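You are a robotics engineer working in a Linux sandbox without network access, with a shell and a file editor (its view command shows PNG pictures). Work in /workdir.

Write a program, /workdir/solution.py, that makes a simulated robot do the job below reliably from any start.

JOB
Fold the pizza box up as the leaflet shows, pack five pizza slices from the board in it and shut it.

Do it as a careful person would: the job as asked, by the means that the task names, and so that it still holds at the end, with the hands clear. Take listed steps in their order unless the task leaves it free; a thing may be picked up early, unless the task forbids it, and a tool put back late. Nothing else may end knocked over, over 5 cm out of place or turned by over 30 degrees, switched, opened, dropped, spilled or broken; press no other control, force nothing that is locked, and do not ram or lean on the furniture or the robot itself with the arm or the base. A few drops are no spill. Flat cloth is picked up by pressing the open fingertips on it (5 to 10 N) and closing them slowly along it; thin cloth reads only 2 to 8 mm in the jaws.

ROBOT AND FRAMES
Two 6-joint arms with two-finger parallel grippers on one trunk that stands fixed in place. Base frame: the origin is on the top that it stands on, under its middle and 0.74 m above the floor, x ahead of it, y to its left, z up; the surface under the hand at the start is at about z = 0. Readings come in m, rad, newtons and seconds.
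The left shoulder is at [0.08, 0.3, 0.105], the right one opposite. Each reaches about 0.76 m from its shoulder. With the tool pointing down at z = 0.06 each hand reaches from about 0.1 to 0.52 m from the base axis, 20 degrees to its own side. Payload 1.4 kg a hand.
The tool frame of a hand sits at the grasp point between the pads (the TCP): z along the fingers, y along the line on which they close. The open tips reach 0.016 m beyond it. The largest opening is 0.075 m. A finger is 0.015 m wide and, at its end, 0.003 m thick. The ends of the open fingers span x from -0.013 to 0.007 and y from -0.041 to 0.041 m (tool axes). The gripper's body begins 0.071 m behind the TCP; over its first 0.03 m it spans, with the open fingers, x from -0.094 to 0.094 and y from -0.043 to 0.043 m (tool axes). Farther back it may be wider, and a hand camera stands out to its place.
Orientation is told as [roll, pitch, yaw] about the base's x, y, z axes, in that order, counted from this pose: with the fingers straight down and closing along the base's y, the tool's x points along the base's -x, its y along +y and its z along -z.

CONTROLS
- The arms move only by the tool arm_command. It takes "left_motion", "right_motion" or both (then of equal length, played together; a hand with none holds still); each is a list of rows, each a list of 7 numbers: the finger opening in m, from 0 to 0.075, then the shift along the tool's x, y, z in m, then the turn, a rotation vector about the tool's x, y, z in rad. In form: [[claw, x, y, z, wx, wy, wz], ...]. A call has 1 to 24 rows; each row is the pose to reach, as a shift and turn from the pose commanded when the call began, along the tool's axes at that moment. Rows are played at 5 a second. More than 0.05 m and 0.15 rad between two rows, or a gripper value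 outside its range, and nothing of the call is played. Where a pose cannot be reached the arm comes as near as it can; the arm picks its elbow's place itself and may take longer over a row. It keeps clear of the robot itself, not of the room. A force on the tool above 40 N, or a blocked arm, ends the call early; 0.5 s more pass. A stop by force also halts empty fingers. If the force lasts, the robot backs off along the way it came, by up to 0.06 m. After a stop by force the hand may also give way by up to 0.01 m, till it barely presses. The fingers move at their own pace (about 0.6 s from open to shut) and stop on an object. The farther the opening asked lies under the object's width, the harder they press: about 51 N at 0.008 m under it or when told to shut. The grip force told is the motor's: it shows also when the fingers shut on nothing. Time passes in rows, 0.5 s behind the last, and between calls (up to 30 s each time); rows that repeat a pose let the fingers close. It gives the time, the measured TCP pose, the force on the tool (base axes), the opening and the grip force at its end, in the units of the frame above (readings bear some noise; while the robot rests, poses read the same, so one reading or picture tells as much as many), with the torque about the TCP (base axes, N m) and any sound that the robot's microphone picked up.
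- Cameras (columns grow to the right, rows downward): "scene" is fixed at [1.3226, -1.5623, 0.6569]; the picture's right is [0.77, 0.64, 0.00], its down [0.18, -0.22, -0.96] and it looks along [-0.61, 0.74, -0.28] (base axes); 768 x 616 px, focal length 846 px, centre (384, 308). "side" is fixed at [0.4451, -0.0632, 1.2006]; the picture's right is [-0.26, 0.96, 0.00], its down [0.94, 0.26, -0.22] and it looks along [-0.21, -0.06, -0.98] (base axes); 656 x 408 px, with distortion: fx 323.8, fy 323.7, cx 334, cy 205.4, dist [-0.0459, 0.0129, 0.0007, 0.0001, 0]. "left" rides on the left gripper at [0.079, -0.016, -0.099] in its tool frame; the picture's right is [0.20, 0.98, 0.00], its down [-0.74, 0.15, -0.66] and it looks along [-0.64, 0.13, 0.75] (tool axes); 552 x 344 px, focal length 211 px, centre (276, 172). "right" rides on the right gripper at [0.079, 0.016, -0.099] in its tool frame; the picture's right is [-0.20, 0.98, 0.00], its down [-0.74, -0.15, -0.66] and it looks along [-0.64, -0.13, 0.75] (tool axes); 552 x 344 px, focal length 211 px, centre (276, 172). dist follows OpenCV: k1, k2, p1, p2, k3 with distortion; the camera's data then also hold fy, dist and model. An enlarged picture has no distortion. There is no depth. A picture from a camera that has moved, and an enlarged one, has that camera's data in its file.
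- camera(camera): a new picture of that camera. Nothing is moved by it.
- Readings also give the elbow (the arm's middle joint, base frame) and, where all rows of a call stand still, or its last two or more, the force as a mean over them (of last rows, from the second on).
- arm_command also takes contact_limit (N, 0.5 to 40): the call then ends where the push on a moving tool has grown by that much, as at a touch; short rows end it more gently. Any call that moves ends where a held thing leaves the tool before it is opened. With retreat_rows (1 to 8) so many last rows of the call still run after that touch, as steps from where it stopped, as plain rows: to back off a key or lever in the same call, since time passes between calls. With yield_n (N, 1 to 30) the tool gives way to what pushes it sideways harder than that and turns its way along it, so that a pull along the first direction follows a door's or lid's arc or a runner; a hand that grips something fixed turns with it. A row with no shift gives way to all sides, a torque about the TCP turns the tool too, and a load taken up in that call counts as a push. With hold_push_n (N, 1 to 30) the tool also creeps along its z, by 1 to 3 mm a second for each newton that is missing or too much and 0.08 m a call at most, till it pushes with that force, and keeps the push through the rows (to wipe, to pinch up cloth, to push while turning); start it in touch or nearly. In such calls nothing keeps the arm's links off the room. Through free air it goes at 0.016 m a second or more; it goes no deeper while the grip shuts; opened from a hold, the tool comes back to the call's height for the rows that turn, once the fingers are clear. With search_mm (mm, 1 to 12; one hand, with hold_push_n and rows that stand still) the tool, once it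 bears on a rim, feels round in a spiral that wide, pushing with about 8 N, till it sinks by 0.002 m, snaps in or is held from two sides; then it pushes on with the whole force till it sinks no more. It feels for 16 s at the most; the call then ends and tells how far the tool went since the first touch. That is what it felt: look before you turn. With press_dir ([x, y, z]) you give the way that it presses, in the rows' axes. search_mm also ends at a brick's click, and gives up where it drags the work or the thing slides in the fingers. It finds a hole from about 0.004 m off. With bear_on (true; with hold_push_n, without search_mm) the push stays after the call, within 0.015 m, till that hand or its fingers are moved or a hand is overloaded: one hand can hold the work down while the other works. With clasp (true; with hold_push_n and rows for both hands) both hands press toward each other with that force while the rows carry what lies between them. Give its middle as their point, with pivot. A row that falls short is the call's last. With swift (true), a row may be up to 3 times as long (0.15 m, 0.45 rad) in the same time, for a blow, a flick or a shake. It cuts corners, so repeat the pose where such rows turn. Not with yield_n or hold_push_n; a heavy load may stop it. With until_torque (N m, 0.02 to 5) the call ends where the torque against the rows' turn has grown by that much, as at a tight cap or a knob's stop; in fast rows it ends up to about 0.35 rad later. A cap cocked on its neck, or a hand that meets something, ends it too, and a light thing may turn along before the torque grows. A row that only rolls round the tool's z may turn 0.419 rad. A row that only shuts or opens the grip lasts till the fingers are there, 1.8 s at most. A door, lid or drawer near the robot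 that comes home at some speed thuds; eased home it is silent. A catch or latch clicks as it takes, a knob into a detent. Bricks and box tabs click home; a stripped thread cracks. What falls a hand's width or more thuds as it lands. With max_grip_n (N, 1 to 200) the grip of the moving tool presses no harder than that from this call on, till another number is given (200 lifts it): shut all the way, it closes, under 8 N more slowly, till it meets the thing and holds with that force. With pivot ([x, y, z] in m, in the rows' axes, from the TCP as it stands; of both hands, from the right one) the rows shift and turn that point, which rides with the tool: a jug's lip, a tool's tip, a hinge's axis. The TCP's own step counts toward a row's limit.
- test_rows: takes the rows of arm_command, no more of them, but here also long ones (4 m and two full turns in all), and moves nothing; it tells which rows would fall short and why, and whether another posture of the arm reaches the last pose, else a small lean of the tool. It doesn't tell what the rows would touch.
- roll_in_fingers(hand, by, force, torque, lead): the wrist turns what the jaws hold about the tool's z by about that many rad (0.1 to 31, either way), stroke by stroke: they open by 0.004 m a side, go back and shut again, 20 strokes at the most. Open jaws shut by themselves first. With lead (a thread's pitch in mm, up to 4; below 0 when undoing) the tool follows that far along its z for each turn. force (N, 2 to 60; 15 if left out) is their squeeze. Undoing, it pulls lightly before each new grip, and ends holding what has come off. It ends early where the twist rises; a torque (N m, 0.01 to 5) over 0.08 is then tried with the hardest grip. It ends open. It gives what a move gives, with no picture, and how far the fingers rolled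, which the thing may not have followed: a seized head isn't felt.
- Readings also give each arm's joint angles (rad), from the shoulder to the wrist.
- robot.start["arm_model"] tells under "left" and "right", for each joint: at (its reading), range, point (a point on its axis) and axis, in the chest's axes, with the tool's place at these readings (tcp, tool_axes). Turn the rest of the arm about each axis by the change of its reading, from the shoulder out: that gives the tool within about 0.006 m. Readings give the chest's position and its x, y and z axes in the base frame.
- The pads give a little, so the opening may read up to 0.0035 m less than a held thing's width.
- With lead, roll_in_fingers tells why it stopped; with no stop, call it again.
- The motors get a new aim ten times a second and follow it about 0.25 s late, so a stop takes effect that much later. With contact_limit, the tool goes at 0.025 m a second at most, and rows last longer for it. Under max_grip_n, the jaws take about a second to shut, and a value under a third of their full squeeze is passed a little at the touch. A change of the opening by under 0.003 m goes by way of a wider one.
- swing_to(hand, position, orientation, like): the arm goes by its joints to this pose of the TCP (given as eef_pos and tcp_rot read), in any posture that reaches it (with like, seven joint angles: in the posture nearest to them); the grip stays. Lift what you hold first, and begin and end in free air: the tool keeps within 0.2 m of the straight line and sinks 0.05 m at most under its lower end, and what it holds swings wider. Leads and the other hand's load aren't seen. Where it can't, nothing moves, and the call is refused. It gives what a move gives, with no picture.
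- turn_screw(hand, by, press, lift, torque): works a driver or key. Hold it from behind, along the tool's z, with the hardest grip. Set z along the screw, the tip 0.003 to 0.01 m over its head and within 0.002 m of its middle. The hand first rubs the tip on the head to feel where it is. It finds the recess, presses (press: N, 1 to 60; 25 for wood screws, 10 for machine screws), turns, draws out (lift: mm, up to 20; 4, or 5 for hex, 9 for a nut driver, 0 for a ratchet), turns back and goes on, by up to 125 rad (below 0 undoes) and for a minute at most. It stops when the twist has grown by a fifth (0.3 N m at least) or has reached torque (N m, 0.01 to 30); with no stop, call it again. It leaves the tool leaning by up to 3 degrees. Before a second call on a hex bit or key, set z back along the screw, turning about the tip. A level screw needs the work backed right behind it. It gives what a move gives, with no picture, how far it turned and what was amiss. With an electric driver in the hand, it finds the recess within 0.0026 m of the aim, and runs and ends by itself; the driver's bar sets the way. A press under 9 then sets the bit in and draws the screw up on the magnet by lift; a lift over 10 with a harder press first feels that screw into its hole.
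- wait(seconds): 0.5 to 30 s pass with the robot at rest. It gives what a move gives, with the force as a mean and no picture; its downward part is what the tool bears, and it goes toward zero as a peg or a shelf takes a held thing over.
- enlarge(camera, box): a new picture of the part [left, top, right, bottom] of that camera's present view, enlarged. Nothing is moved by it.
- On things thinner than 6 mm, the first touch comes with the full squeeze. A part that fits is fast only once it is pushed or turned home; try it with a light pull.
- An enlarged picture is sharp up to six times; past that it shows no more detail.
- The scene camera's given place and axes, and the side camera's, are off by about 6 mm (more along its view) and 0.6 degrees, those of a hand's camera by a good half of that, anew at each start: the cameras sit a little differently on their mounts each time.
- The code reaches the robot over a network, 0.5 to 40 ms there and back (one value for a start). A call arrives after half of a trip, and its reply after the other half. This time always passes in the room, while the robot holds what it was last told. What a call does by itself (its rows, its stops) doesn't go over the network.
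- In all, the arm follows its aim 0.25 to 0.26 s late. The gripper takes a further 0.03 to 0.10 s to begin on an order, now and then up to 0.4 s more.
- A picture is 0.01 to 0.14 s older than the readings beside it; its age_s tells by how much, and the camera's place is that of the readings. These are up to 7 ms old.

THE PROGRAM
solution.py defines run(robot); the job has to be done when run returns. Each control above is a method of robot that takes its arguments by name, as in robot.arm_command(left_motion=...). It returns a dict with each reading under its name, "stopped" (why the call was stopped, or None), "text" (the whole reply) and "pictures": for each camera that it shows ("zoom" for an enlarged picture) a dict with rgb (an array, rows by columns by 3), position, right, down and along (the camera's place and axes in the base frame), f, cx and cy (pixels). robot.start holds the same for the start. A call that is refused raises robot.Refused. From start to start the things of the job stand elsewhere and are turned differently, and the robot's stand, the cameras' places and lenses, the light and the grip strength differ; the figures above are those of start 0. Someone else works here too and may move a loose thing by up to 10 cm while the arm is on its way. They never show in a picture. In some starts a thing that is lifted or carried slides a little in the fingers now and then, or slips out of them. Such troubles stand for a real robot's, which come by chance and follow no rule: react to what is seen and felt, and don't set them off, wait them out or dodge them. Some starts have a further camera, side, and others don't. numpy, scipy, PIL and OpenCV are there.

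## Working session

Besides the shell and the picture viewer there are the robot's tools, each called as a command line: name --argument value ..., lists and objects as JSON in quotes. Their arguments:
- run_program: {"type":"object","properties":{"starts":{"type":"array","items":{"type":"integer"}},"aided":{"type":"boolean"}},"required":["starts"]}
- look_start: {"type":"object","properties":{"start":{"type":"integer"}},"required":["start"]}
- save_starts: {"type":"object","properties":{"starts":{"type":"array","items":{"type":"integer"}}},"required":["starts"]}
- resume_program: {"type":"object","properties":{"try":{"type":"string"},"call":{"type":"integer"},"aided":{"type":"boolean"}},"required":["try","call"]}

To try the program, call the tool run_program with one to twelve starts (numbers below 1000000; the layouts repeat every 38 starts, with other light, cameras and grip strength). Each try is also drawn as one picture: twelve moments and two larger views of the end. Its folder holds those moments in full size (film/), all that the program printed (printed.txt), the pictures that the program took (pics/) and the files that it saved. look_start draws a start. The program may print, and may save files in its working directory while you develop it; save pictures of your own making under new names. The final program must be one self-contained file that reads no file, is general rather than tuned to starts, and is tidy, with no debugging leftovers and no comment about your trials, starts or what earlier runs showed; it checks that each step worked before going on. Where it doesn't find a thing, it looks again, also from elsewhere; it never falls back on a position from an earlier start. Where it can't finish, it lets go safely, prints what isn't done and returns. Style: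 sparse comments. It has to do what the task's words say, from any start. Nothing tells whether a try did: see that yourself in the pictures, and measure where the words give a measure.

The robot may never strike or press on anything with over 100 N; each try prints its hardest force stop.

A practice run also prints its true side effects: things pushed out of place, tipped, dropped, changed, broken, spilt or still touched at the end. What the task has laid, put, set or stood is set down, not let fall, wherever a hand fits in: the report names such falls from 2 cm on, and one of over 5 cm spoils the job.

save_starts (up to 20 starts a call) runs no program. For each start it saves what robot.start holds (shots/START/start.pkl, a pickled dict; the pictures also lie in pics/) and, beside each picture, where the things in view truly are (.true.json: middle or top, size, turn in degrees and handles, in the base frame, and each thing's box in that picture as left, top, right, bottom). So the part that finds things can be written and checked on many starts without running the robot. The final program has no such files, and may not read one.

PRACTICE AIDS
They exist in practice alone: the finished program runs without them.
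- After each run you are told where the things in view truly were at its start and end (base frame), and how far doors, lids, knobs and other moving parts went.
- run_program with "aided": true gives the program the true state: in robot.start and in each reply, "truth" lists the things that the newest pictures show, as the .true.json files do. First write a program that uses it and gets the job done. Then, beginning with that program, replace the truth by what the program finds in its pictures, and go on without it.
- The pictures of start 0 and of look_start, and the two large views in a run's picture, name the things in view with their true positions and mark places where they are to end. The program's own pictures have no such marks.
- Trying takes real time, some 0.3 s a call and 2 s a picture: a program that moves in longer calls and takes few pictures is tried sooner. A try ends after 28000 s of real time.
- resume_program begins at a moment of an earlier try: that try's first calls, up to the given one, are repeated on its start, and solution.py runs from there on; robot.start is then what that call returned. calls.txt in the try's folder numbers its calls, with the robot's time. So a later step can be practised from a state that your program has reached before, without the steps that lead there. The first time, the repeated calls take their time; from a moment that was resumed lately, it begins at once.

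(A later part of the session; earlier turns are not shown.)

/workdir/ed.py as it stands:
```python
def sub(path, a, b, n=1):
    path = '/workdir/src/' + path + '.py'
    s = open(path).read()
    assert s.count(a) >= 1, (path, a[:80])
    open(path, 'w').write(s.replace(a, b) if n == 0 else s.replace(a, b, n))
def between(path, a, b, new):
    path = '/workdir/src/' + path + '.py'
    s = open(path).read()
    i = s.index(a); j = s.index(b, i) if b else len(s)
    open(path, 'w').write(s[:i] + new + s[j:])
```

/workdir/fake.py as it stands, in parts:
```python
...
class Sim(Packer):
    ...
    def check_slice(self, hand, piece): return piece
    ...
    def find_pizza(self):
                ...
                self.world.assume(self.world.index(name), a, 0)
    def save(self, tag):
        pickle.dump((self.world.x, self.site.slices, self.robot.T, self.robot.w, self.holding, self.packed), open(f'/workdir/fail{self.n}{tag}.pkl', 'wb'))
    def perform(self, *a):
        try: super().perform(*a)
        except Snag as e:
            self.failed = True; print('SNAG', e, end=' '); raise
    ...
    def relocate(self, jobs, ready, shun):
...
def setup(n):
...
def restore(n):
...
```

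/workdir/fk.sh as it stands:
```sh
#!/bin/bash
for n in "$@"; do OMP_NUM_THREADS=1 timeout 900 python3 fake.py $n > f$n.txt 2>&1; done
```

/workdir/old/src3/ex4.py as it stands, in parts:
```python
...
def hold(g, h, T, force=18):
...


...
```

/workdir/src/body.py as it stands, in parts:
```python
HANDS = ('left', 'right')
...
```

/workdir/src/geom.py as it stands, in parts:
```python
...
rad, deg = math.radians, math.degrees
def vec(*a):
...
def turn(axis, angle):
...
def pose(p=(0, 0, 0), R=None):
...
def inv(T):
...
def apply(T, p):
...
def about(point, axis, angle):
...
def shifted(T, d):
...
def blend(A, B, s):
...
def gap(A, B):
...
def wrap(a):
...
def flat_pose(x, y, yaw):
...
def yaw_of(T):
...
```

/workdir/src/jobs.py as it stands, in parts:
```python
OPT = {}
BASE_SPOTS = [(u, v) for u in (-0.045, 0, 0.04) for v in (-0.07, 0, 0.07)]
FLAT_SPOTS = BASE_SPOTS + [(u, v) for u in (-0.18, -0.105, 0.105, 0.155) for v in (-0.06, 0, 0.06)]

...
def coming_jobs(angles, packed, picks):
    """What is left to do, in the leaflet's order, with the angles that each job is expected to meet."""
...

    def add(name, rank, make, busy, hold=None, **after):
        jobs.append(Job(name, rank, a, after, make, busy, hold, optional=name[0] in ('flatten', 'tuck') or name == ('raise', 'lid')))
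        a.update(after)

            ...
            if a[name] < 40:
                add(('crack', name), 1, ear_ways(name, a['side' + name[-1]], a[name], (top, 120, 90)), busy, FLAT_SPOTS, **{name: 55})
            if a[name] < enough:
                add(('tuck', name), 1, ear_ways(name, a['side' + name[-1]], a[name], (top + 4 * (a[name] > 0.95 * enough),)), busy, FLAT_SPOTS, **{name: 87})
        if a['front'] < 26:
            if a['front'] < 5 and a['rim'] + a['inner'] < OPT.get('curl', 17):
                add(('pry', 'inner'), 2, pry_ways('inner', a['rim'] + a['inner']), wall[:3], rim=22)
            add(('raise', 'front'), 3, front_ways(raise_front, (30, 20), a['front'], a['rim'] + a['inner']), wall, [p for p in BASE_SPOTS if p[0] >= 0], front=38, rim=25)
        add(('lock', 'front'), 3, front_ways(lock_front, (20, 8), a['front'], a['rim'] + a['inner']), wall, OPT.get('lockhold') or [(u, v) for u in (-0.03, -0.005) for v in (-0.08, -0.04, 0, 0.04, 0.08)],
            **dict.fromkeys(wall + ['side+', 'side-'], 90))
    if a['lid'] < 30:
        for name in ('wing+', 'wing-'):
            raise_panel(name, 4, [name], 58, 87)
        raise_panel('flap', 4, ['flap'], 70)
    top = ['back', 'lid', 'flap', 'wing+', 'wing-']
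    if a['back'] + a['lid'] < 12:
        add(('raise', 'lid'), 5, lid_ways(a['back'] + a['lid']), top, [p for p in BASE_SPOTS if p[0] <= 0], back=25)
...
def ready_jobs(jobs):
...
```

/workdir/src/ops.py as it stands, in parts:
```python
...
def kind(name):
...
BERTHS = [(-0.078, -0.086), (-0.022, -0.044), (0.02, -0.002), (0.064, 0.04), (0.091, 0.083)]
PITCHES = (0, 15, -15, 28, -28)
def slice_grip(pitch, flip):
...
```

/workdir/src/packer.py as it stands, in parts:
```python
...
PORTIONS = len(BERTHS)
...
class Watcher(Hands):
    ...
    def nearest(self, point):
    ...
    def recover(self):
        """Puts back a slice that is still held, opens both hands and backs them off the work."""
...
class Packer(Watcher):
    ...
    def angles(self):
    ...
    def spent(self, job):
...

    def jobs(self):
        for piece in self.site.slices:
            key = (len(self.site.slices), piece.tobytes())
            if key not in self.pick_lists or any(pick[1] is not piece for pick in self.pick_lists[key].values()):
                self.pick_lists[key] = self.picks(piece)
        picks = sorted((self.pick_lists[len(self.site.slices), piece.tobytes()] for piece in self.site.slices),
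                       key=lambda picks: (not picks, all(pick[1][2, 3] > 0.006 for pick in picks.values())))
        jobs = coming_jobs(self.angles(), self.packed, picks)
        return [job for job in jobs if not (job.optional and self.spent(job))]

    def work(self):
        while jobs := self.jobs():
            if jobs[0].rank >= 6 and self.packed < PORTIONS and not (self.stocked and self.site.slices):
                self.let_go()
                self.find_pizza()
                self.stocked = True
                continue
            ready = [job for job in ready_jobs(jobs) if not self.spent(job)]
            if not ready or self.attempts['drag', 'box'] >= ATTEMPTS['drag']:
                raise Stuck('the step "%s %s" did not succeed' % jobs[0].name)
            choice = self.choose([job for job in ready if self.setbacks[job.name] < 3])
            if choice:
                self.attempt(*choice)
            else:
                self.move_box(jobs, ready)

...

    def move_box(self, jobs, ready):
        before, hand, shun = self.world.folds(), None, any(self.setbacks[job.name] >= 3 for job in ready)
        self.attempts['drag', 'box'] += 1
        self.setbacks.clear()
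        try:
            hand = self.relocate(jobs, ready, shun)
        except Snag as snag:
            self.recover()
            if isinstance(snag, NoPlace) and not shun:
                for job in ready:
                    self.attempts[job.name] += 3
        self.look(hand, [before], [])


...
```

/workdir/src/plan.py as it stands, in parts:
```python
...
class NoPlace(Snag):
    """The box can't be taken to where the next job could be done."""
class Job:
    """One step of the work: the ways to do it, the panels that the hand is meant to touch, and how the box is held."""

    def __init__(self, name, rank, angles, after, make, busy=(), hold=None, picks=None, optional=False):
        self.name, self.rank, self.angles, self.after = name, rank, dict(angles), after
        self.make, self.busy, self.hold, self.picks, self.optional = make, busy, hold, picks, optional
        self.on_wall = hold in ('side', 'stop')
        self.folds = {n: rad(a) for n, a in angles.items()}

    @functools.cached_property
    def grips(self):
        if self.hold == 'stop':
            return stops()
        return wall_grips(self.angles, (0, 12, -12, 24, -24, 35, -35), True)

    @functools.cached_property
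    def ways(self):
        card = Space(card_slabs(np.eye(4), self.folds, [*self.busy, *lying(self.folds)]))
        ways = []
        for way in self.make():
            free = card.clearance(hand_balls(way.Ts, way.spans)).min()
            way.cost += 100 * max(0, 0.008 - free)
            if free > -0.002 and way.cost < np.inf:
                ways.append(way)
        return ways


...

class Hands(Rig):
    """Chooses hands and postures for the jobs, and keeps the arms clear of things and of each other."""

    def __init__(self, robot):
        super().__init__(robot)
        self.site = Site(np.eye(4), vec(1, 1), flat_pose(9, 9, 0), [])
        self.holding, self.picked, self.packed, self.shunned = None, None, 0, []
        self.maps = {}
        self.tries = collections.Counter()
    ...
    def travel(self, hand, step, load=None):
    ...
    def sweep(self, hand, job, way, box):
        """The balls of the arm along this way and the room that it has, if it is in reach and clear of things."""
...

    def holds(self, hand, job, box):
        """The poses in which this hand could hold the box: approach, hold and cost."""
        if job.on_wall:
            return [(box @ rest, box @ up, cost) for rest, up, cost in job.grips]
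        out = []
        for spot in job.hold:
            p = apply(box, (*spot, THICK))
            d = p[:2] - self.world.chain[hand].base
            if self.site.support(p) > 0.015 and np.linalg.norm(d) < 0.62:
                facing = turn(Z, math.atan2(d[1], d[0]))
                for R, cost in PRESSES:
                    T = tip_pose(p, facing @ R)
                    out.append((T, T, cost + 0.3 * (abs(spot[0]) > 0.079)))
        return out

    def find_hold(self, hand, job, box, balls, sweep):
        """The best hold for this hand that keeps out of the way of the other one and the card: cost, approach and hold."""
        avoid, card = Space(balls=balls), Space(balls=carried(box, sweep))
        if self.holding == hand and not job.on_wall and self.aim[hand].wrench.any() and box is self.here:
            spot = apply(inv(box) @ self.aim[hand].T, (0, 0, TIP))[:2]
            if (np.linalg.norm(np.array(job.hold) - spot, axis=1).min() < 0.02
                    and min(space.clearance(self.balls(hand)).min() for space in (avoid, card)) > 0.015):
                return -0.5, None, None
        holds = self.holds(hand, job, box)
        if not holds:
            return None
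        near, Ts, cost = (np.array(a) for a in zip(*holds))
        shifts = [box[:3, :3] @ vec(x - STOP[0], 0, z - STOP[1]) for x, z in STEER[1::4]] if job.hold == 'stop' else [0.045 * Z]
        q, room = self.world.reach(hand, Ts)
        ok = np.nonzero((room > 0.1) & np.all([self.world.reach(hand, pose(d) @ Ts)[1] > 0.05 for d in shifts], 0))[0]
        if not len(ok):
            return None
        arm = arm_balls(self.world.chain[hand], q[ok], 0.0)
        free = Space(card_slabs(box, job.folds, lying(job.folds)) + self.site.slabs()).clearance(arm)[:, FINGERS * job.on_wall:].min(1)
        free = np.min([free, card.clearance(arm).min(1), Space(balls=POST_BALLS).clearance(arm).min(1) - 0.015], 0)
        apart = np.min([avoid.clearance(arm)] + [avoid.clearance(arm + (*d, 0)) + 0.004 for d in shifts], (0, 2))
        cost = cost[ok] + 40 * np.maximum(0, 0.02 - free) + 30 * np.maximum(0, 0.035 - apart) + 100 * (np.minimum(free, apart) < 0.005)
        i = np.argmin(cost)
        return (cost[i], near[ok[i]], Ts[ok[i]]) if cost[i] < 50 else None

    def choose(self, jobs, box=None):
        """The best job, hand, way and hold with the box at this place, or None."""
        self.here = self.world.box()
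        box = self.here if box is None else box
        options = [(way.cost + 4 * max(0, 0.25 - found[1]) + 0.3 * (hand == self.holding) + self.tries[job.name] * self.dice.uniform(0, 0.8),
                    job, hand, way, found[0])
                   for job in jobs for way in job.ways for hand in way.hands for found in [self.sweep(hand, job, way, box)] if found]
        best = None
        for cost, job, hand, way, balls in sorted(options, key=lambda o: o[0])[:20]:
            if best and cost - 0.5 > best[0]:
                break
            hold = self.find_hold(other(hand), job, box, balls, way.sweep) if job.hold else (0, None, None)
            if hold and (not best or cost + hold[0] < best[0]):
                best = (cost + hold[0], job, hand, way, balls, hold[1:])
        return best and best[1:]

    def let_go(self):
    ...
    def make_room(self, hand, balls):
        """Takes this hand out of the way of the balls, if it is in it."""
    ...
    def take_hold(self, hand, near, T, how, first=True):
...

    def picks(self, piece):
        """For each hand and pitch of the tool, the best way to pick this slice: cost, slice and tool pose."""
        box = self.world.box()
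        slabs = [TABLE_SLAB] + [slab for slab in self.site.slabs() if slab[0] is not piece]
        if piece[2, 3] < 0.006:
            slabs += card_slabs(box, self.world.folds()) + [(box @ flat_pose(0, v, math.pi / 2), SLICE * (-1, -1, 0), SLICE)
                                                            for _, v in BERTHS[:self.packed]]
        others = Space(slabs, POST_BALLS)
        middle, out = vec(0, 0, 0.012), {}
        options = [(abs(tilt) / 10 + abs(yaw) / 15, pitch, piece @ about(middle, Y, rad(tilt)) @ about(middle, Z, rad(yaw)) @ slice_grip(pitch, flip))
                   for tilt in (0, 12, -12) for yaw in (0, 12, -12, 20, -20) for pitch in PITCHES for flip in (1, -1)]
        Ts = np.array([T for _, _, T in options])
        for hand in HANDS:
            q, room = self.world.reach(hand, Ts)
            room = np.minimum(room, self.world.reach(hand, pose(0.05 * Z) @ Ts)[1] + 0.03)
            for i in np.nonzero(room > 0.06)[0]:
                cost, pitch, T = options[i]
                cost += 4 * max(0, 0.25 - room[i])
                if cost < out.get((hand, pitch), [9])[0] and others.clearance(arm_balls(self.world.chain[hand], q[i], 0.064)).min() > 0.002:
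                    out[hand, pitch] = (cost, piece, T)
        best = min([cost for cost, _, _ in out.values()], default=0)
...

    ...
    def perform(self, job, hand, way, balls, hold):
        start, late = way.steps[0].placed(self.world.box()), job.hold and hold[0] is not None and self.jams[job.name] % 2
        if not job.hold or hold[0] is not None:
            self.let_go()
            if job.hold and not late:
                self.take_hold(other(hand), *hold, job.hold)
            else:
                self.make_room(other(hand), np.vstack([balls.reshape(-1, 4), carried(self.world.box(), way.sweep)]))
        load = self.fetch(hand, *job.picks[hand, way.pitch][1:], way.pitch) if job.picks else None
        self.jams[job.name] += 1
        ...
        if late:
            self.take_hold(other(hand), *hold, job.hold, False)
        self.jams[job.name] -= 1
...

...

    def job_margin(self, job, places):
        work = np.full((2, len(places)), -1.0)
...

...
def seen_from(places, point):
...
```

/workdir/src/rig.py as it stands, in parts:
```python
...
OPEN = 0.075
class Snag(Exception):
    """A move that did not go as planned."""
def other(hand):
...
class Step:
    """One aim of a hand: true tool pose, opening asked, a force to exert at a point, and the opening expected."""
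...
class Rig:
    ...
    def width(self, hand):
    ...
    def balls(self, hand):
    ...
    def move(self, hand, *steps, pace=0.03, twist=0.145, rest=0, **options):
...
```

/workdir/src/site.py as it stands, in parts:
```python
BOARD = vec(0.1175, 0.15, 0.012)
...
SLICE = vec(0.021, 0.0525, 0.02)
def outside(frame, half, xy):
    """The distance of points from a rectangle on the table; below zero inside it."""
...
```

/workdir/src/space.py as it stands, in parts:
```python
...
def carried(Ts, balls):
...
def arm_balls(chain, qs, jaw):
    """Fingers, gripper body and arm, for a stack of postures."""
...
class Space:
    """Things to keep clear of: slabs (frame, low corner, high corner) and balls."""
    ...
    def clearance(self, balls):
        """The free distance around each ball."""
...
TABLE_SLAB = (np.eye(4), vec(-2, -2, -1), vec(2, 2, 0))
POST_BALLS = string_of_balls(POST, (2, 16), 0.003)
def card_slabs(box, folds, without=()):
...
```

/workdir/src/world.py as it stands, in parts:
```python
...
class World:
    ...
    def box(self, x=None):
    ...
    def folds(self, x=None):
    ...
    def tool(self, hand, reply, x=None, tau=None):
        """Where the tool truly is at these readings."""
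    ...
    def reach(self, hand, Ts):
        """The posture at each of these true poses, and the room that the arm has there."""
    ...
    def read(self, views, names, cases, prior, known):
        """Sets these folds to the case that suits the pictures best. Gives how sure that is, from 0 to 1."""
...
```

```bash
cd /workdir && for n in 2 8 13 10 18; do echo == $n; tail -n 5 f$n.txt; done; cat > t_p.py <<'E'
import sys
from fake import *
n = int(sys.argv[1])
g = restore(n)
jobs = g.jobs(); ready = ready_jobs(jobs)
print([j.name for j in ready], g.angles(), g.world.x[:3], g.site.board[:2,3], g.site.table[:2,3], g.site.half)
job = ready[0]
print('ways', len(job.ways), [round(w.cost,1) for w in job.ways])
old = g.choose
def choose(jobs, box=None):
    r = old(jobs, box)
    if box is not None:
        opts = [(hand, way, found) for way in job.ways for hand in way.hands for found in [g.sweep(hand, job, way, box)] if found]
        print((box[:2,3]*1e3).round(), round(deg(yaw_of(box))), len(opts), [ (h[0], round(w.cost,1), bool(g.find_hold(other(h), job, box, f[0], w.sweep)) if job.hold else None) for h, w, f in opts[:8]])
    return r
g.choose = choose
try: Hands.relocate(g, jobs, ready)
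except Snag as e: print(e)
E
python3 t_p.py 2
```

```text
== 2
#r 311 -309 93 cpu 9.4
pry inner r cost 0.0 t=264 cpu 0.2
raise front l cost 0.0 t=280 cpu 0.1
SNAG no place for the box [('lock', 'front')]
STUCK no place ('lock', 'front')
== 8
crack ear+ r cost 0.0 t=188 cpu 0.1
pry inner r cost 0.0 t=203 cpu 0.1
raise front l cost 0.0 t=219 cpu 0.1
SNAG no place for the box [('lock', 'front')]
STUCK no place ('lock', 'front')
== 13
crack ear+ r cost 0.0 t=221 cpu 0.1
pry inner r cost 0.0 t=240 cpu 0.2
raise front l cost 0.0 t=256 cpu 0.1
SNAG no place for the box [('lock', 'front')]
STUCK no place ('lock', 'front')
== 10
pack1 slice l cost 0.0 t=492 cpu 0.2
pack2 slice l cost 0.0 t=510 cpu 0.2
pack3 slice l cost 0.0 t=527 cpu 0.1
SNAG no place for the box [('pack4', 'slice')]
STUCK no place ('pack4', 'slice')
== 18
flatten wing- l cost 0.0 t=378 cpu 0.1
#r 378 -40 -44 cpu 9.8
raise lid r cost 1.4 t=403 cpu 0.5
pack0 slice l cost 1.2 t=431 cpu 0.2
SNAG no place for the box [('pack1', 'slice')]
[('lock', 'front')] {'front': 38.0, 'rim': 25.0, 'inner': 0.0, 'back': 0.0, 'lid': 0.0, 'flap': 0.0, 'side+': 91.0, 'ear+': 66.0, 'heel+': 88.55000000000001, 'wing+': 0.0, 'side-': 91.0, 'ear-': 75.35000000000001, 'heel-': 87.0, 'wing-': 0.0} [ 0.3 -0.3  1.6] [0.4 0.1] [-0.2 -0.3] [0.8 0.7]
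ways 20 [0.0, 0.4, 0.0, 0.4, 0.2, 0.6, 0.2, 0.6, 0.2, 0.6, 0.2, 0.6, np.float64(1.0), np.float64(1.4), 0.4, 0.8, 0.4, 0.8, np.float64(1.0), np.float64(1.4)]
[ 311. -209.] 163 4 [('r', 0.2, False), ('r', 0.6, False), ('r', np.float64(1.0), False), ('r', np.float64(1.4), False)]
[ 331. -229.] 173 1 [('r', np.float64(1.4), False)]
[ 351. -229.] -177 0 []
[ 291. -209.] 173 0 []
[ 351. -249.] -157 0 []
[ 311. -229.] 153 6 [('r', 0.0, False), ('r', 0.4, False), ('r', 0.2, False), ('r', 0.6, False), ('r', np.float64(1.0), False), ('r', np.float64(1.4), False)]
[ 391. -229.] -157 2 [('r', 0.6, False), ('r', np.float64(1.4), False)]
[ 311. -209.] 143 8 [('r', 0.0, False), ('r', 0.4, False), ('r', 0.2, False), ('r', 0.6, False), ('r', 0.2, False), ('r', 0.6, False), ('r', np.float64(1.0), False), ('r', np.float64(1.4), False)]
[ 251. -229.] 93 3 [('r', 0.4, False), ('r', 0.6, False), ('r', 0.8, False)]
no place for the box
```

```bash
cd /workdir && cat > t_p2.py <<'E'
import sys
from fake import *
for n in map(int, sys.argv[1:]):
    g = restore(n)
    print(n, 'box', (g.world.x[:3]*[1e3,1e3,57.3]).round(), 'board', (g.site.board[:2,3]*1e3).round(), round(deg(yaw_of(g.site.board))), g.packed)
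    for T in g.site.slices:
        d = T[:2,3] - g.world.chain['left'].base
        print('  ', (T[:3,3]*1e3).round(), 'yaw', round(deg(yaw_of(T))), 'dist', round(np.linalg.norm(d),3), 'long axis vs radial', round(deg(wrap(yaw_of(T)+math.pi/2-math.atan2(d[1],d[0])))), {k: round(v[0],1) for k, v in g.picks(T).items()})
for n in range(20):
    g = setup(n)
    out = []
    for T in g.site.slices:
        h = min(HANDS, key=lambda h: np.linalg.norm(T[:2,3] - g.world.chain[h].base))
        d = T[:2,3] - g.world.chain[h].base
        out.append(f"{h[0]}{np.linalg.norm(d):.2f}/{deg(wrap(2*(yaw_of(T)+math.pi/2-math.atan2(d[1],d[0]))))/2:.0f}:{len(g.picks(T))}")
    print(n, out)
E
python3 t_p2.py 10 18; cat src/kin.py | sed -n 1,96p
```

```text
10 box [240. 114. 126.] board [566. 274.] 154 4
   [667. 305.  12.] yaw 156 dist 0.607 long axis vs radial -114 {}


# The gripper as boxes in the tool's axes: fingers, rail, motor and camera.
GRIPPER = np.array([((-50, -45, -54), (7, 45, 16)), ((-94, -47, -75), (7, 47, -54)), ((-94, -33, -200), (-12, 33, -75)),
                    ((-12, -28, -122), (98, 28, -88))]) / 1000


class Chain:
    """Closed-form kinematics of one arm, measured off the robot's own arm model."""

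    def __init__(self, start, hand):
        m = start['arm_model'][hand]
        chest = vec(*start['chest position'])
        use = [0, 1, 3, 4, 5, 6]
        self.at = np.array(m['at'])[use]
        self.range = np.array(m['range'])[use]
        self.point = np.array(m['point'])[use] + chest
        self.axis = np.array([unit(vec(*a)) for a in np.array(m['axis'])[use]])
        u, _, vt = np.linalg.svd(np.array(m['tool_axes']).T)
        self.home = pose(chest + m['tcp'], u @ vt)
        self.twist = np.zeros((6, 4, 4))
        self.twist[:, :3, :3] = np.cross(np.eye(3), self.axis[:, None])
        self.twist[:, :3, 3] = np.cross(self.point, self.axis)
        self.base = self.point[0, :2]
        self.sign = np.sign([self.axis[0, 2], 1, 1, 1, 1, 1])
        out = np.cross(self.axis[1], Z)
        self.yaw0 = math.atan2(out[1], out[0]) - self.sign[0] * self.at[0]
        n = np.cross(self.axis[4], self.axis[5])
        s = np.linalg.solve(np.column_stack([self.axis[4], -self.axis[5], n]), self.point[5] - self.point[4])
        wrist = self.point[4] + s[0] * self.axis[4]
        self.wrist = apply(inv(self.home), wrist)
        plane = [complex(p[2], (p[:2] - self.base) @ out[:2]) for p in (*self.point[1:4], wrist)]
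        self.shoulder = plane[0]
        self.links = np.diff(plane)
        self.rest = turn(Z, -self.yaw0 - self.sign[0] * self.at[0])
        self.tilt_axis = self.rest @ self.axis[4]
        self.roll_axis = self.rest @ self.axis[5]

    def frames(self, q):
        """How each link has moved from the model's posture; for one posture or a stack of them."""
        d = (np.asarray(q) - self.at)[..., None, None]
        T = np.eye(4) + np.sin(d) * self.twist + (1 - np.cos(d)) * (self.twist @ self.twist)
        return list(itertools.accumulate(np.moveaxis(T, -3, 0), np.matmul))

    def forward(self, q):
        return self.frames(q)[-1] @ self.home

    def jacobian(self, q):
        F = self.frames(q)
        axis = np.array([T[:3, :3] @ a for T, a in zip(F, self.axis)])
        point = np.array([apply(T, p) for T, p in zip(F, self.point)])
        return np.hstack([np.cross(axis, (F[-1] @ self.home)[:3, 3] - point), axis]).T

    def joints(self, Ts, error=0.0):
        """Joint readings for a stack of tool poses, and how far each pose is from the arm's limits (rad)."""
        Ts = np.asarray(Ts)
        R = Ts[:, :3, :3]
        w = Ts[:, :3, 3] + R @ self.wrist
        d = w[:, :2] - self.base
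        yaw = np.arctan2(d[:, 1], d[:, 0])
        out = np.column_stack([np.cos(yaw), np.sin(yaw), 0 * yaw])
        side = np.cross(Z, out)
        z = R[:, :, 2]
        lean = np.arcsin(np.clip((z * side).sum(1), -1, 1))
        pitch = np.arctan2((z * out).sum(1), z[:, 2]) % (2 * math.pi)
        z0 = self.rest @ self.home[:3, 2]
        swing = pitch - math.atan2(z0[0], z0[2]) % (2 * math.pi)
        a, b, c = self.links
        reach = w[:, 2] + 1j * np.hypot(*d.T) - c * np.exp(1j * swing) - self.shoulder
        cos = (np.abs(reach) ** 2 - abs(a) ** 2 - abs(b) ** 2) / (2 * abs(a) * abs(b))
        bend = np.arccos(np.clip(cos, -1, 1))
        d3 = bend - np.angle(b / a)
        d2 = np.angle(reach / (a + b * np.exp(1j * d3)))
        q = np.empty((len(Ts), 6))
        q[:, 0] = self.sign[0] * wrap(yaw - self.yaw0)
        q[:, 1] = self.at[1] + d2
        q[:, 2] = self.at[2] + d3
        q[:, 3] = self.at[3] + wrap(swing - d2 - d3)
        q[:, 4] = self.at[4] + np.sign(self.tilt_axis[0]) * (lean - math.asin(z0[1]))
        x = np.cross(side, z)
        x /= np.maximum(np.linalg.norm(x, axis=1, keepdims=True), 1e-9)
        roll = np.arctan2((np.cross(x, R[:, :, 0]) * z).sum(1), (x * R[:, :, 0]).sum(1))
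        x0, h0 = unit(np.cross(Y, z0)), self.rest @ self.home[:3, 0]
        roll -= math.atan2(np.cross(x0, h0) @ z0, x0 @ h0)
        q[:, 5] = wrap(self.at[5] + np.sign(self.roll_axis @ z0) * roll)
        q -= error
        room = np.minimum(q - self.range[:, 0], self.range[:, 1] - q).min(1)
        room = np.minimum(room, np.where(cos < 1, bend - 0.25, -0.25 - (cos - 1)))
        close = np.nonzero((np.hypot(*d.T) < 0.27) & (room > 0))[0]
        for share, radius in ((0, 0.062), (0.25, 0.041), (0.5, 0.041)):
            spot = self.shoulder + share * a * np.exp(1j * d2[close, None])
            spot = np.r_[self.base, 0] + spot.imag * out[close] + spot.real * Z - Ts[close, :3, 3]
            spot = np.einsum('nji,nj->ni', R[close], spot)[:, None]
            apart = np.linalg.norm(np.maximum(np.maximum(GRIPPER[:, 0] - spot, spot - GRIPPER[:, 1]), 0), axis=2).min(1)
            room[close] = np.minimum(room[close], 10 * (apart - radius))
        return q, roomTraceback (most recent call last):
  File "/workdir/t_p2.py", line 4, in <module>
    g = restore(n)
  File "/workdir/fake.py", line 80, in restore
    g.world.x, g.site.slices, g.robot.T, g.robot.w, g.holding, g.packed = pickle.load(open(f'/workdir/fail{n}.pkl', 'rb'))
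    ^^^^^^^^^^^^^^^^^^^^^^^^^^^^^^^^^^^^^^^^^^^^^^^^^^^^^^^^^^^^^^^^^^^
ValueError: too many values to unpack (expected 6)
```

```bash
cd /workdir && python3 t_p2.py; tail -n 3 f18.txt; ls -la fail18*
```

```text
0 ['l0.39/34:6', 'l0.21/27:7', 'l0.35/15:3', 'l0.25/40:10', 'l0.31/53:10']
1 ['l0.30/14:4', 'l0.37/39:4', 'l0.19/40:4', 'l0.24/49:10', 'l0.33/24:3']
2 ['l0.46/76:5', 'l0.38/69:5', 'l0.41/89:7', 'l0.31/68:5', 'l0.33/-83:7']
3 ['l0.36/-36:3', 'l0.55/-34:1', 'l0.52/-30:1', 'l0.48/-18:2', 'l0.42/-39:3']
4 ['l0.24/-56:6', 'l0.17/-49:7', 'l0.32/-34:7', 'l0.28/-17:7', 'l0.36/-42:9']
5 ['l0.34/-65:5', 'l0.45/-48:4', 'l0.52/-61:3', 'l0.41/-73:5', 'l0.48/-71:5']
6 ['l0.51/-35:1', 'l0.47/-30:2', 'l0.32/-36:5', 'l0.37/-40:4', 'l0.44/-17:2']
7 ['l0.27/-56:5', 'l0.21/-50:5', 'l0.35/-39:4', 'l0.16/-27:3', 'l0.31/-20:6']
8 ['l0.38/53:6', 'l0.29/78:10', 'r0.44/-24:7', 'l0.32/48:5', 'r0.33/-45:10']
9 ['l0.43/71:7', 'l0.29/60:6', 'l0.29/-88:8', 'r0.36/-26:8', 'l0.36/63:6']
10 ['l0.47/56:4', 'l0.54/58:3', 'l0.53/72:3', 'l0.61/66:0', 'l0.45/77:5']
11 ['l0.25/78:5', 'l0.25/-61:5', 'l0.39/-73:5', 'l0.33/88:5', 'l0.32/-71:5']
12 ['l0.36/-18:8', 'l0.24/-41:6', 'l0.30/-47:5', 'l0.40/-32:8', 'l0.44/-38:5']
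13 ['r0.47/-36:4', 'l0.37/47:10', 'l0.31/44:9', 'l0.41/24:3', 'l0.45/30:4']
14 ['l0.38/-50:5', 'l0.33/-43:4', 'l0.28/-28:4', 'l0.27/-65:5', 'l0.19/-64:5']
15 ['l0.38/-42:8', 'l0.43/-47:9', 'l0.33/-28:6', 'l0.24/-57:6', 'l0.31/-59:5']
16 ['l0.49/76:4', 'l0.42/71:5', 'l0.51/61:2', 'l0.44/49:4', 'l0.34/71:5']
17 ['l0.27/30:9', 'l0.24/18:5', 'l0.39/10:3', 'l0.42/28:5', 'l0.32/44:10']
18 ['l0.41/18:3', 'l0.58/24:0', 'l0.56/12:1', 'l0.54/7:1', 'l0.43/22:2']
19 ['l0.43/84:5', 'l0.35/78:5', 'l0.41/-82:7', 'l0.33/-72:7', 'l0.28/79:5']
raise lid r cost 1.4 t=403 cpu 0.5
pack0 slice l cost 1.2 t=431 cpu 0.2
SNAG no place for the box [('pack1', 'slice')]
-rw-r--r-- 1 agent agent 1948 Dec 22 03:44 fail18.pkl
```

```bash
cd /workdir && cat src/space.py && cat > t_p3.py <<'E'
from fake import *
g = setup(10); w = g.world; ch = w.chain['left']
print('wrist', ch.wrist, 'links', np.abs(ch.links), ch.shoulder, ch.base)
def maxd(ang, tilts, yaws, pitches, offs, lift):
    best = 0, None
    for d in np.arange(0.45, 0.75, 0.01):
        piece = pose((*(ch.base + (d, 0)), 0.012), turn(Z, rad(ang - 90)))
        middle = vec(0, 0, 0.012)
        keys = list(itertools.product(tilts, yaws, pitches, offs, (1, -1)))
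        Ts = np.array([piece @ pose((0, o, 0)) @ about(middle, Y, rad(t)) @ about(middle, Z, rad(y)) @ slice_grip(p, f) for t, y, p, o, f in keys])
        q, room = w.reach('left', Ts)
        room = np.minimum(room, w.reach('left', pose(lift * Z) @ Ts)[1] + 0.03)
        ok = np.nonzero(room > 0.06)[0]
        if not len(ok): break
        free = Space([(pose((0,0,0.012)), vec(-9,-9,-1), vec(9,9,0))]).clearance(arm_balls(ch, q[ok], 0.064)).min(1)
        if free.max() < 0.001: break
        best = round(d, 2), keys[ok[np.argmax(free > 0.001)]]
    return best
for ang in (0, 24, 45, 66, 90):
    print(ang, maxd(ang, (0, 12, -12), (0, 12, -12, 20, -20), PITCHES, (0,), 0.05), maxd(ang, (0, 12, -12), (0, 12, -12, 24, -24), (0, 28, -28, 38, -38, 46, -46), (0, 0.025, -0.025), 0.035), maxd(ang, (0, 10, -10, 18, -18), (0, 15, -15, 30, -30), (0, 28, -28, 38, -38, 46, -46), (0, 0.025, -0.025), 0.035))
E
python3 t_p3.py
```

```text
# The gripper as balls (x, y, z, radius in tool axes): one closed finger, and the body.
FINGER_BALLS = np.array([(x, y, z, r) for xs, y, z, r in [
    ((1,), 1.5, 12, 4), ((2, -12), 3, 2, 5), ((2, -11, -24), 4, -10, 5.5), ((0, -18, -37), 7, -24, 8), ((-3, -28, -55), 10, -38, 11),
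    ((-5, -42, -80), 12, -50, 12)] for x in xs]) / 1000
BODY_BALLS = np.array([(x, y, -65, 12) for x in (-83, -57, -31, -4) for y in (-36, -12, 12, 36)]
                      + [(-53, 0, z, 44) for z in (-110, -150, -190)] + [(x, 0, -110, 27) for x in (10, 42, 74)]) / 1000
FINGERS = 2 * len(FINGER_BALLS)
HAND_BALLS = np.vstack([FINGER_BALLS, FINGER_BALLS * (1, -1, 1, 1), BODY_BALLS])
SPREAD = np.outer(np.sign(HAND_BALLS[:, 1]) * (np.arange(len(HAND_BALLS)) < FINGERS), (0, 0.5, 0, 0))


def carried(Ts, balls):
    centres = apply(Ts, balls[..., :3])
    return np.concatenate([centres, np.broadcast_to(balls[..., 3:], centres.shape[:-1] + (1,))], -1)


def string_of_balls(capsules, counts, extra=0.0):
    return np.concatenate([np.concatenate([a + (b - a) * s, np.full(a.shape[:-1] + (1,), r + extra)], -1)[..., None, :]
                           for (a, b, r), n in zip(capsules, counts) for s in np.linspace(0, 1, n)], -2)


def hand_balls(Ts, jaw):
    return carried(Ts, HAND_BALLS + np.asarray(jaw)[..., None, None] * SPREAD)


def arm_balls(chain, qs, jaw):
    """Fingers, gripper body and arm, for a stack of postures."""
    arm = string_of_balls(arm_capsules(chain, qs)[2:], (6, 2, 5, 2, 2), 0.006)
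    return np.concatenate([hand_balls(chain.forward(qs), jaw), arm[..., 1:, :]], -2)


class Space:
    """Things to keep clear of: slabs (frame, low corner, high corner) and balls."""

    def __init__(self, slabs=(), balls=None):
        self.slabs = list(slabs)
        balls = np.zeros((0, 4)) if balls is None else balls.reshape(-1, 4)
        self.trees = [(r, spatial.cKDTree(balls[balls[:, 3] == r, :3])) for r in np.unique(balls[:, 3])]

    def clearance(self, balls):
        """The free distance around each ball."""
        centre = balls[..., :3]
        free = np.ones(centre.shape[:-1])
        for T, low, high in self.slabs:
            p = (centre - T[:3, 3]) @ T[:3, :3]
            free = np.minimum(free, np.linalg.norm(np.maximum(np.maximum(low - p, p - high), 0), axis=-1))
        for r, tree in self.trees:
            free = np.minimum(free, tree.query(centre, distance_upper_bound=r + 0.12)[0] - r)
        return free - balls[..., 3]


TABLE_SLAB = (np.eye(4), vec(-2, -2, -1), vec(2, 2, 0))
POST_BALLS = string_of_balls(POST, (2, 16), 0.003)


def card_slabs(box, folds, without=()):
    return [(box @ T, vec(*PANELS[name]['outline'].min(0), 0), vec(*PANELS[name]['outline'].max(0), THICK))
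            for name, T in panel_frames(folds).items() if name not in without]


def lying(folds):
    return [name for name, T in panel_frames(folds).items() if apply(T, np.insert(PANELS[name]['outline'], 2, 0, 1))[:, 2].max() < 0.008]


def joint_path(postures, step=0.07):
    out = [postures[0][None]]
    for a, b in zip(postures, postures[1:]):
        out.append(np.linspace(a, b, 1 + max(1, math.ceil(np.abs(b - a).max() / step)))[1:])
    return np.vstack(out)


def free_path(chain, space, qa, qb, jaw, load=None):
    """Postures that lead from qa to qb through free air, or None."""
    low, high = chain.range[:, 0] + 0.1, chain.range[:, 1] - 0.1

    def free(qs):
        balls = arm_balls(chain, qs, jaw)
        return space.clearance(balls if load is None else np.concatenate([balls, carried(chain.forward(qs), load)], -2))

    def room(qs):
        return chain.joints(chain.forward(qs))[1].min()

    def raised(q, by):
        up = chain.joints([shifted(chain.forward(q), by * Z)])[0][0]
        return np.clip(np.r_[up[:5], q[5]], low, high)

    def routes():
        rng = np.random.default_rng(1)
        yield []
        for top in (0.08, 0.11, 0.15, 0.2, 0.26):
            yield [raised(q, max(0.0, top - chain.forward(q)[2, 3])) for q in (qa, qb)]
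        for k in range(100):
            middle = np.clip((qa + qb) / 2 + rng.normal(size=6) * (0.2 + k / 100), low, high)
            yield [raised(qa, rng.uniform(0, 0.12)), raised(middle, rng.uniform(0, 0.2)), raised(qb, rng.uniform(0, 0.12))]

    ends, least = free(np.array([qa, qb])) - 0.003, min(0.07, room(np.array([qa, qb])) - 0.02)
    for margin in (0.015, 0.006):
        for route in routes():
            qs = joint_path([qa, *route, qb])
            gone = np.r_[0, np.cumsum(np.abs(np.diff(qs, axis=0)).max(1))][:, None]
            need = np.minimum(margin, np.minimum(ends[0] + margin * gone, ends[1] + margin * (gone[-1] - gone)))
            if room(qs) >= least and (free(qs) >= need).all():
                return [qa, *route, qb]
wrist [-0.   0.  -0.2] links [0.3 0.3 0.1] (0.1049+0.020000187499511726j) [0.1 0.3]
0 (np.float64(0.56), (0, 0, -28, 0, -1)) (np.float64(0.68), (0, 0, -46, -0.025, -1)) (np.float64(0.68), (0, 0, -46, -0.025, -1))
24 (np.float64(0.58), (-12, 0, -28, 0, -1)) (np.float64(0.68), (0, -24, -46, -0.025, -1)) (np.float64(0.7), (-10, -30, -46, -0.025, -1))
45 (np.float64(0.6), (-12, 12, 28, 0, 1)) (np.float64(0.66), (0, -24, -46, -0.025, -1)) (np.float64(0.7), (-10, -30, -46, -0.025, -1))
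66 (np.float64(0.59), (-12, 0, 28, 0, 1)) (np.float64(0.61), (0, -24, -46, 0, -1)) (np.float64(0.67), (-10, -30, -46, -0.025, -1))
90 (np.float64(0.58), (-12, 20, 28, 0, -1)) (np.float64(0.57), (-12, 24, -28, 0, 1)) (np.float64(0.61), (-10, 30, 28, -0.025, -1))
```

```bash
cd /workdir && mkdir -p old/v047 && cp src/*.py old/v047/ && cat > e_1.py <<'E'
from ed import *
sub('plan', '''    """One step of the work: the ways to do it, the panels that the hand is meant to touch, and how the box is held."""

    def __init__(self, name, rank, angles, after, make, busy=(), hold=None, picks=None, optional=False):
        self.name, self.rank, self.angles, self.after = name, rank, dict(angles), after
        self.make, self.busy, self.hold, self.picks, self.optional = make, busy, hold, picks, optional
        self.on_wall = hold in ('side', 'stop')
''', '''    """One step of the work: the ways to do it, the panels that the hand is meant to touch, and the ways to hold the box
    meanwhile: by a side wall, with a stop in front of it, or pressed down at one of some spots."""

    def __init__(self, name, rank, angles, after, make, busy=(), holds=(), picks=None, optional=False):
        self.name, self.rank, self.angles, self.after = name, rank, dict(angles), after
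        self.make, self.busy, self.holds, self.picks, self.optional = make, busy, holds, picks, optional
''')
sub('plan', "if self.hold == 'stop':", "if 'stop' in self.holds:")
sub('plan', '''    def holds(self, hand, job, box):
        """The poses in which this hand could hold the box: approach, hold and cost."""
        if job.on_wall:
            return [(box @ rest, box @ up, cost) for rest, up, cost in job.grips]
        out = []
        for spot in job.hold:''', '''    def holds(self, hand, job, how, box):
        """The poses in which this hand could hold the box: approach, hold and cost."""
        if how in ('side', 'stop'):
            return [(box @ rest, box @ up, cost) for rest, up, cost in job.grips]
        out = []
        for spot in how:''')
sub('plan', '''    def find_hold(self, hand, job, box, balls, sweep):
        """The best hold for this hand that keeps out of the way of the other one and the card: cost, approach and hold."""
        avoid, card = Space(balls=balls), Space(balls=carried(box, sweep))
        if self.holding == hand and not job.on_wall and''', '''    def find_hold(self, hand, job, how, box, balls, sweep):
        """The best hold for this hand that keeps out of the way of the other one and the card: cost, approach, hold and kind."""
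        avoid, card, on_wall = Space(balls=balls), Space(balls=carried(box, sweep)), how in ('side', 'stop')
        if self.holding == hand and not on_wall and''')
sub('plan', "np.array(job.hold) - spot", "np.array(how) - spot")
sub('plan', '''                return -0.5, None, None
        holds = self.holds(hand, job, box)''', '''                return -0.5, None, None, how
        holds = self.holds(hand, job, how, box)''')
sub('plan', "if job.hold == 'stop' else", "if how == 'stop' else")
sub('plan', "FINGERS * job.on_wall:", "FINGERS * on_wall:")
sub('plan', "return (cost[i], near[ok[i]], Ts[ok[i]]) if", "return (cost[i] + (how != job.holds[self.tries[job.name] // 2 % len(job.holds)]), near[ok[i]], Ts[ok[i]], how) if")
sub('plan', '''            hold = self.find_hold(other(hand), job, box, balls, way.sweep) if job.hold else (0, None, None)
            if hold and (not best or cost + hold[0] < best[0]):
                best = (cost + hold[0], job, hand, way, balls, hold[1:])''', '''            for hold in [self.find_hold(other(hand), job, how, box, balls, way.sweep) for how in job.holds] or [(0, None)]:
                if hold and (not best or cost + hold[0] < best[0]):
                    best = (cost + hold[0], job, hand, way, balls, hold[1:])''')
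sub('plan', '''job.hold and hold[0] is not None and self.jams[job.name] % 2
        if not job.hold or hold[0] is not None:
            self.let_go()
            if job.hold and not late:
                self.take_hold(other(hand), *hold, job.hold)''', '''hold[0] is not None and self.jams[job.name] % 2
        if not job.holds or hold[0] is not None:
            self.let_go()
            if job.holds and not late:
                self.take_hold(other(hand), *hold)''')
sub('plan', "self.take_hold(other(hand), *hold, job.hold, False)", "self.take_hold(other(hand), *hold, False)")
sub('plan', '''        if job.on_wall:
            grips = lambda: [T[None] for _, T, cost in job.grips if cost < 0.7]
            work = np.minimum(work, self.margins(job.hold, grips, places)[::-1])
        elif job.hold:
            d = np.array([np.linalg.norm(seen_from(places, self.world.chain[h].base)[:, None] - job.hold, axis=2) for h in HANDS])
            work = np.minimum(work, np.minimum(0.55 - d, d - 0.17).max(2)[::-1])
''', '''        if job.holds:
            work = np.minimum(work, np.max([self.hold_margins(job, how, places) for how in job.holds], 0)[::-1])
''')
sub('plan', '''    def job_margin(self, job, places):''', '''    def hold_margins(self, job, how, places):
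        if how in ('side', 'stop'):
            margins = self.margins(how, lambda: [T[None] for _, T, cost in job.grips if cost < 0.7], places)
            return margins if how == job.holds[0] else np.minimum(margins, 0.013)
        d = np.array([np.linalg.norm(seen_from(places, self.world.chain[h].base)[:, None] - how, axis=2) for h in HANDS])
        return np.minimum(0.55 - d, d - 0.17).max(2)

    def job_margin(self, job, places):''')
between('plan', "    def picks(self, piece):", "    def perform(self", '''    def picks(self, piece, far=False):
        """For each hand and pitch of the tool, the best way to pick this slice: cost, slice and tool pose.
        With far, also slanted grips that are only good for a short move."""
        box = self.world.box()
        slabs = [TABLE_SLAB] + [slab for slab in self.site.slabs() if slab[0] is not piece]
        if piece[2, 3] < 0.006:
            slabs += card_slabs(box, self.world.folds()) + [(box @ flat_pose(0, v, math.pi / 2), SLICE * (-1, -1, 0), SLICE)
                                                            for _, v in BERTHS[:self.packed]]
        others, out = Space(slabs, POST_BALLS), {}
        options = slice_grips(far)
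        Ts = piece @ np.array([T for _, _, T in options])
        for hand in HANDS:
            q, room = self.world.reach(hand, Ts)
            room = np.minimum(room, self.world.reach(hand, pose((0.035 if far else 0.05) * Z) @ Ts)[1] + 0.03)
            for i in np.nonzero(room > 0.06)[0]:
                cost, pitch = options[i][0] + 4 * max(0, 0.25 - room[i]), options[i][1]
                if cost < out.get((hand, pitch), [9])[0] and others.clearance(arm_balls(self.world.chain[hand], q[i], 0.064)).min() > 0.002:
                    out[hand, pitch] = (cost, piece, Ts[i])
        best = min([cost for cost, _, _ in out.values()], default=0)
        return {key: pick for key, pick in out.items() if pick[0] < best + 1.5 + 3 * far}

    def fetch(self, hand, piece, T, lift=0.05):
        """Picks the slice up. Gives its shape in the tool's frame, as balls."""
        self.make_room(other(hand), arm_balls(self.world.chain[hand], self.world.reach(hand, [shifted(T, lift * Z), T])[0], OPEN))
        self.travel(hand, Step(shifted(T, lift * Z), 0.066))
        centres = apply(inv(T) @ piece, [(x, y, 0.01) for x in (-0.011, 0.011) for y in np.linspace(-0.043, 0.043, 5)])
        T = self.check_slice(hand, piece) @ inv(piece) @ T
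        self.move(hand, Step(shifted(T, 0.02 * Z), 0.066), Step(T, 0.066), pace=0.012, rest=1)
        self.move(hand, Step(T, 0), rest=3, max_grip_n=OPT.get('bite', 6.5))
        if not 0.028 < self.width(hand) < (0.049 if lift > 0.04 else 0.061):
            raise Snag('no slice in the fingers')
        self.carrying, self.picked = hand, (T, np.insert(centres, 3, 0.012, 1))
        self.site.slices = [other_piece for other_piece in self.site.slices if other_piece is not piece]
        self.move(hand, Step(shifted(T, lift * Z), 0, span=0.042), pace=0.015)
        return self.picked[1]

    def set_down(self, hand, T):
        self.move(hand, Step(shifted(T, 0.002 * Z), 0), pace=0.012, rest=2)
        self.carrying = None
        self.move(hand, *[Step(shifted(T, 0.002 * Z), 0.066)] * 3, Step(shifted(T, 0.035 * Z), 0.066), pace=0.015)

    def put_back(self):
        hand, (T, load) = self.carrying, self.picked
        here = self.tool(hand)
        if gap(here, T)[0] > 0.06:
            self.move(hand, Step(shifted(here, max(0, 0.08 - here[2, 3]) * Z), 0, span=0.042), pace=0.015)
            self.travel(hand, Step(shifted(T, 0.035 * Z), 0, span=0.042), load)
        self.set_down(hand, T)

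    def bring_nearer(self, piece):
        """Moves a slice that is hard to get at to a better place on the board. Gives its new pose."""
        board, rest = self.site.board, [T for T in self.site.slices if T is not piece]
        spots = [pose(apply(board, (x, y, BOARD[2])), turn(Z, yaw_of(piece) + rad(a)))
                 for x in np.linspace(-0.075, 0.075, 5) for y in np.linspace(-0.105, 0.105, 7) for a in (0, 25, -25)]
        things = Space([(T, SLICE * (-1, -1, 0), SLICE) for T in rest] + card_slabs(self.world.box(), self.world.folds()))
        shape = np.array([(0, y, 0.01, 0.042) for y in (-0.035, 0, 0.035)])
        spots = [T for T in spots if things.clearance(carried(T, shape)).min() > 0 and gap(T, piece)[0] > 0.04
                 and outside(board, BOARD, apply(T, shape[:, :3])).max() < -0.012]
        for (hand, pitch), (_, _, T) in sorted(self.picks(piece, True).items(), key=lambda item: item[1][0] + abs(item[0][1]) / 40):
            foot = self.world.chain[hand].base
            for spot in sorted(spots, key=lambda S: abs(np.linalg.norm(S[:2, 3] - foot) - 0.38) + 0.5 * gap(S, piece)[0]):
                end = spot @ inv(piece) @ T
                path = [shifted(blend(T, end, k), 0.035 * Z) for k in np.linspace(0, 1, 6)] + [end]
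                q, room = self.world.reach(hand, path)
                if (room.min() > 0.03 and room[-1] > 0.1 and things.clearance(arm_balls(self.world.chain[hand], q, 0.066)).min() > 0.002
                        and handy(self.picks(spot))):
                    self.fetch(hand, piece, T, 0.035)
                    self.move(hand, *[Step(T, 0, span=0.042) for T in path[1:-1]], pace=0.015)
                    self.set_down(hand, end)
                    return spot
        raise NoPlace('no better place for the slice')

''')
sub('plan', "self.fetch(hand, *job.picks[hand, way.pitch][1:], way.pitch)", "self.fetch(hand, *job.picks[hand, way.pitch][1:])")
sub('plan', '''class Hands(Rig):''', '''@functools.cache
def slice_grips(far):
    """Grips in a slice's frame: cost, pitch and tool pose."""
    middle = vec(0, 0, 0.012)
    tilts, yaws, pitches, shifts = ((0, 10, 17), (0, 15, 23, 30), (0, 15, 28, 38, 46), (0, 0.025)) if far else ((0, 12), (0, 12, 20), PITCHES, (0,))
    return [(abs(tilt) / 10 + abs(yaw) / 15 + 20 * abs(shift), pitch,
             pose(shift * Y) @ about(middle, Y, rad(tilt)) @ about(middle, Z, rad(yaw)) @ slice_grip(pitch, flip))
            for tilt, yaw, pitch, shift in itertools.product(*[{*a, *(-np.array(a))} for a in (tilts, yaws, pitches, shifts)]) for flip in (1, -1)]


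def handy(picks):
    return any(abs(pitch) <= 15 and cost < 1.6 for (_, pitch), (cost, _, _) in picks.items())


class Hands(Rig):''')
sub('jobs', '''    def add(name, rank, make, busy, hold=None, **after):
        jobs.append(Job(name, rank, a, after, make, busy, hold,''', '''    def add(name, rank, make, busy, *holds, **after):
        jobs.append(Job(name, rank, a, after, make, busy, holds,''')
sub('jobs', '''wall, OPT.get('lockhold') or [(u, v) for u in (-0.03, -0.005) for v in (-0.08, -0.04, 0, 0.04, 0.08)],''', '''wall, *OPT.get('lockhold', (LOCK_SPOTS, 'side')),''')
sub('jobs', '''FLAT_SPOTS = ''', '''LOCK_SPOTS = [(u, v) for u in (-0.03, -0.005) for v in (-0.08, -0.04, 0, 0.04, 0.08)]
FLAT_SPOTS = ''')
between('packer', "    def jobs(self):", "            ready = [job", '''    def picks_of(self, piece):
        key = (len(self.site.slices), piece.tobytes())
        if key not in self.pick_lists or any(pick[1] is not piece for pick in self.pick_lists[key].values()):
            self.pick_lists[key] = self.picks(piece)
        return self.pick_lists[key]

    def jobs(self):
        self.site.slices.sort(key=lambda T: (T[2, 3] > 0.006 or not self.picks_of(T), not handy(self.picks_of(T)), -len(self.picks_of(T))))
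        picks = [self.picks_of(T) for T in self.site.slices]
        picks[1:] = [pick if handy(pick) else {(self.nearest(T[:3, 3])[0], 0): None} for pick, T in zip(picks[1:], self.site.slices[1:])]
        jobs = coming_jobs(self.angles(), self.packed, picks)
        return [job for job in jobs if not (job.optional and self.spent(job))]

    def work(self):
        while jobs := self.jobs():
            if jobs[0].rank >= 6 and self.packed < PORTIONS and not (self.stocked and self.site.slices):
                self.let_go()
                self.find_pizza()
                self.stocked = True
                continue
            if jobs[0].rank == 6 and not handy(jobs[0].picks) and self.attempts['shift', self.packed] < 3:
                self.shift_slice()
                continue
''')
sub('packer', '''    def move_box(self''', '''    def shift_slice(self):
        self.attempts['shift', self.packed] += 1
        try:
            self.bring_nearer(self.site.slices[0])
            self.stocked = False
        except NoPlace:
            self.attempts['shift', self.packed] += 3
        except Snag:
            self.stocked = False
            self.recover()

    def move_box(self''')
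E
python3 e_1.py && python3 - <<'E'
import re
s = open('/workdir/fake.py').read()
s = s.replace('''    def save(self, tag):''', '''    def bring_nearer(self, piece):
        t = time.process_time(); self.save('a')
        try: spot = super().bring_nearer(piece)
        except Snag as e:
            print('SNAG', e); raise
        self.site.slices.append(spot); print('nearer', (piece[:2, 3] * 1e3).round(), (spot[:2, 3] * 1e3).round(), f'cpu {time.process_time() - t:.1f}')
    def save(self, tag):''')
open('/workdir/fake.py', 'w').write(s)
E
grep -n "\.hold\b" src/*.py; (./fk.sh 2 13 18 19 &  ./fk.sh 8 10 3 6; wait); for n in 2 8 13 10 18 19 3 6; do echo == $n; grep -h -e SNAG -e nearer -e lock f$n.txt; tail -n 1 f$n.txt; done
```

```text
== 2
SNAG no free path crack heel+ r cost 0.0 t=128 cpu 17.0
SNAG no free path crack heel+ r cost 0.4 t=130 cpu 0.7
SNAG no place for the box [('lock', 'front')]
STUCK no place ('lock', 'front')
STUCK no place ('lock', 'front')
== 8
SNAG no place for the box [('lock', 'front')]
STUCK no place ('lock', 'front')
STUCK no place ('lock', 'front')
== 13
SNAG no place for the box [('lock', 'front')]
STUCK no place ('lock', 'front')
STUCK no place ('lock', 'front')
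== 10
lock front l cost 0.2 t=303 cpu 0.1
nearer [599. 341.] [483. 275.] cpu 0.5
nearer [667. 305.] [468. 244.] cpu 0.3
DONE 618 drags 6 cpu 99
== 18
lock front r cost 0.2 t=263 cpu 0.1
SNAG no place for the box [('raise', 'lid')]
STUCK no place ('raise', 'lid')
== 19
SNAG no place for the box [('lock', 'front')]
STUCK no place ('lock', 'front')
STUCK no place ('lock', 'front')
== 3
lock front l cost 0.0 t=269 cpu 0.1
SNAG no place for the box [('raise', 'lid')]
STUCK no place ('raise', 'lid')
== 6
lock front l cost 0.0 t=309 cpu 0.1
nearer [565. 341.] [435. 329.] cpu 0.4
DONE 595 drags 7 cpu 109
```

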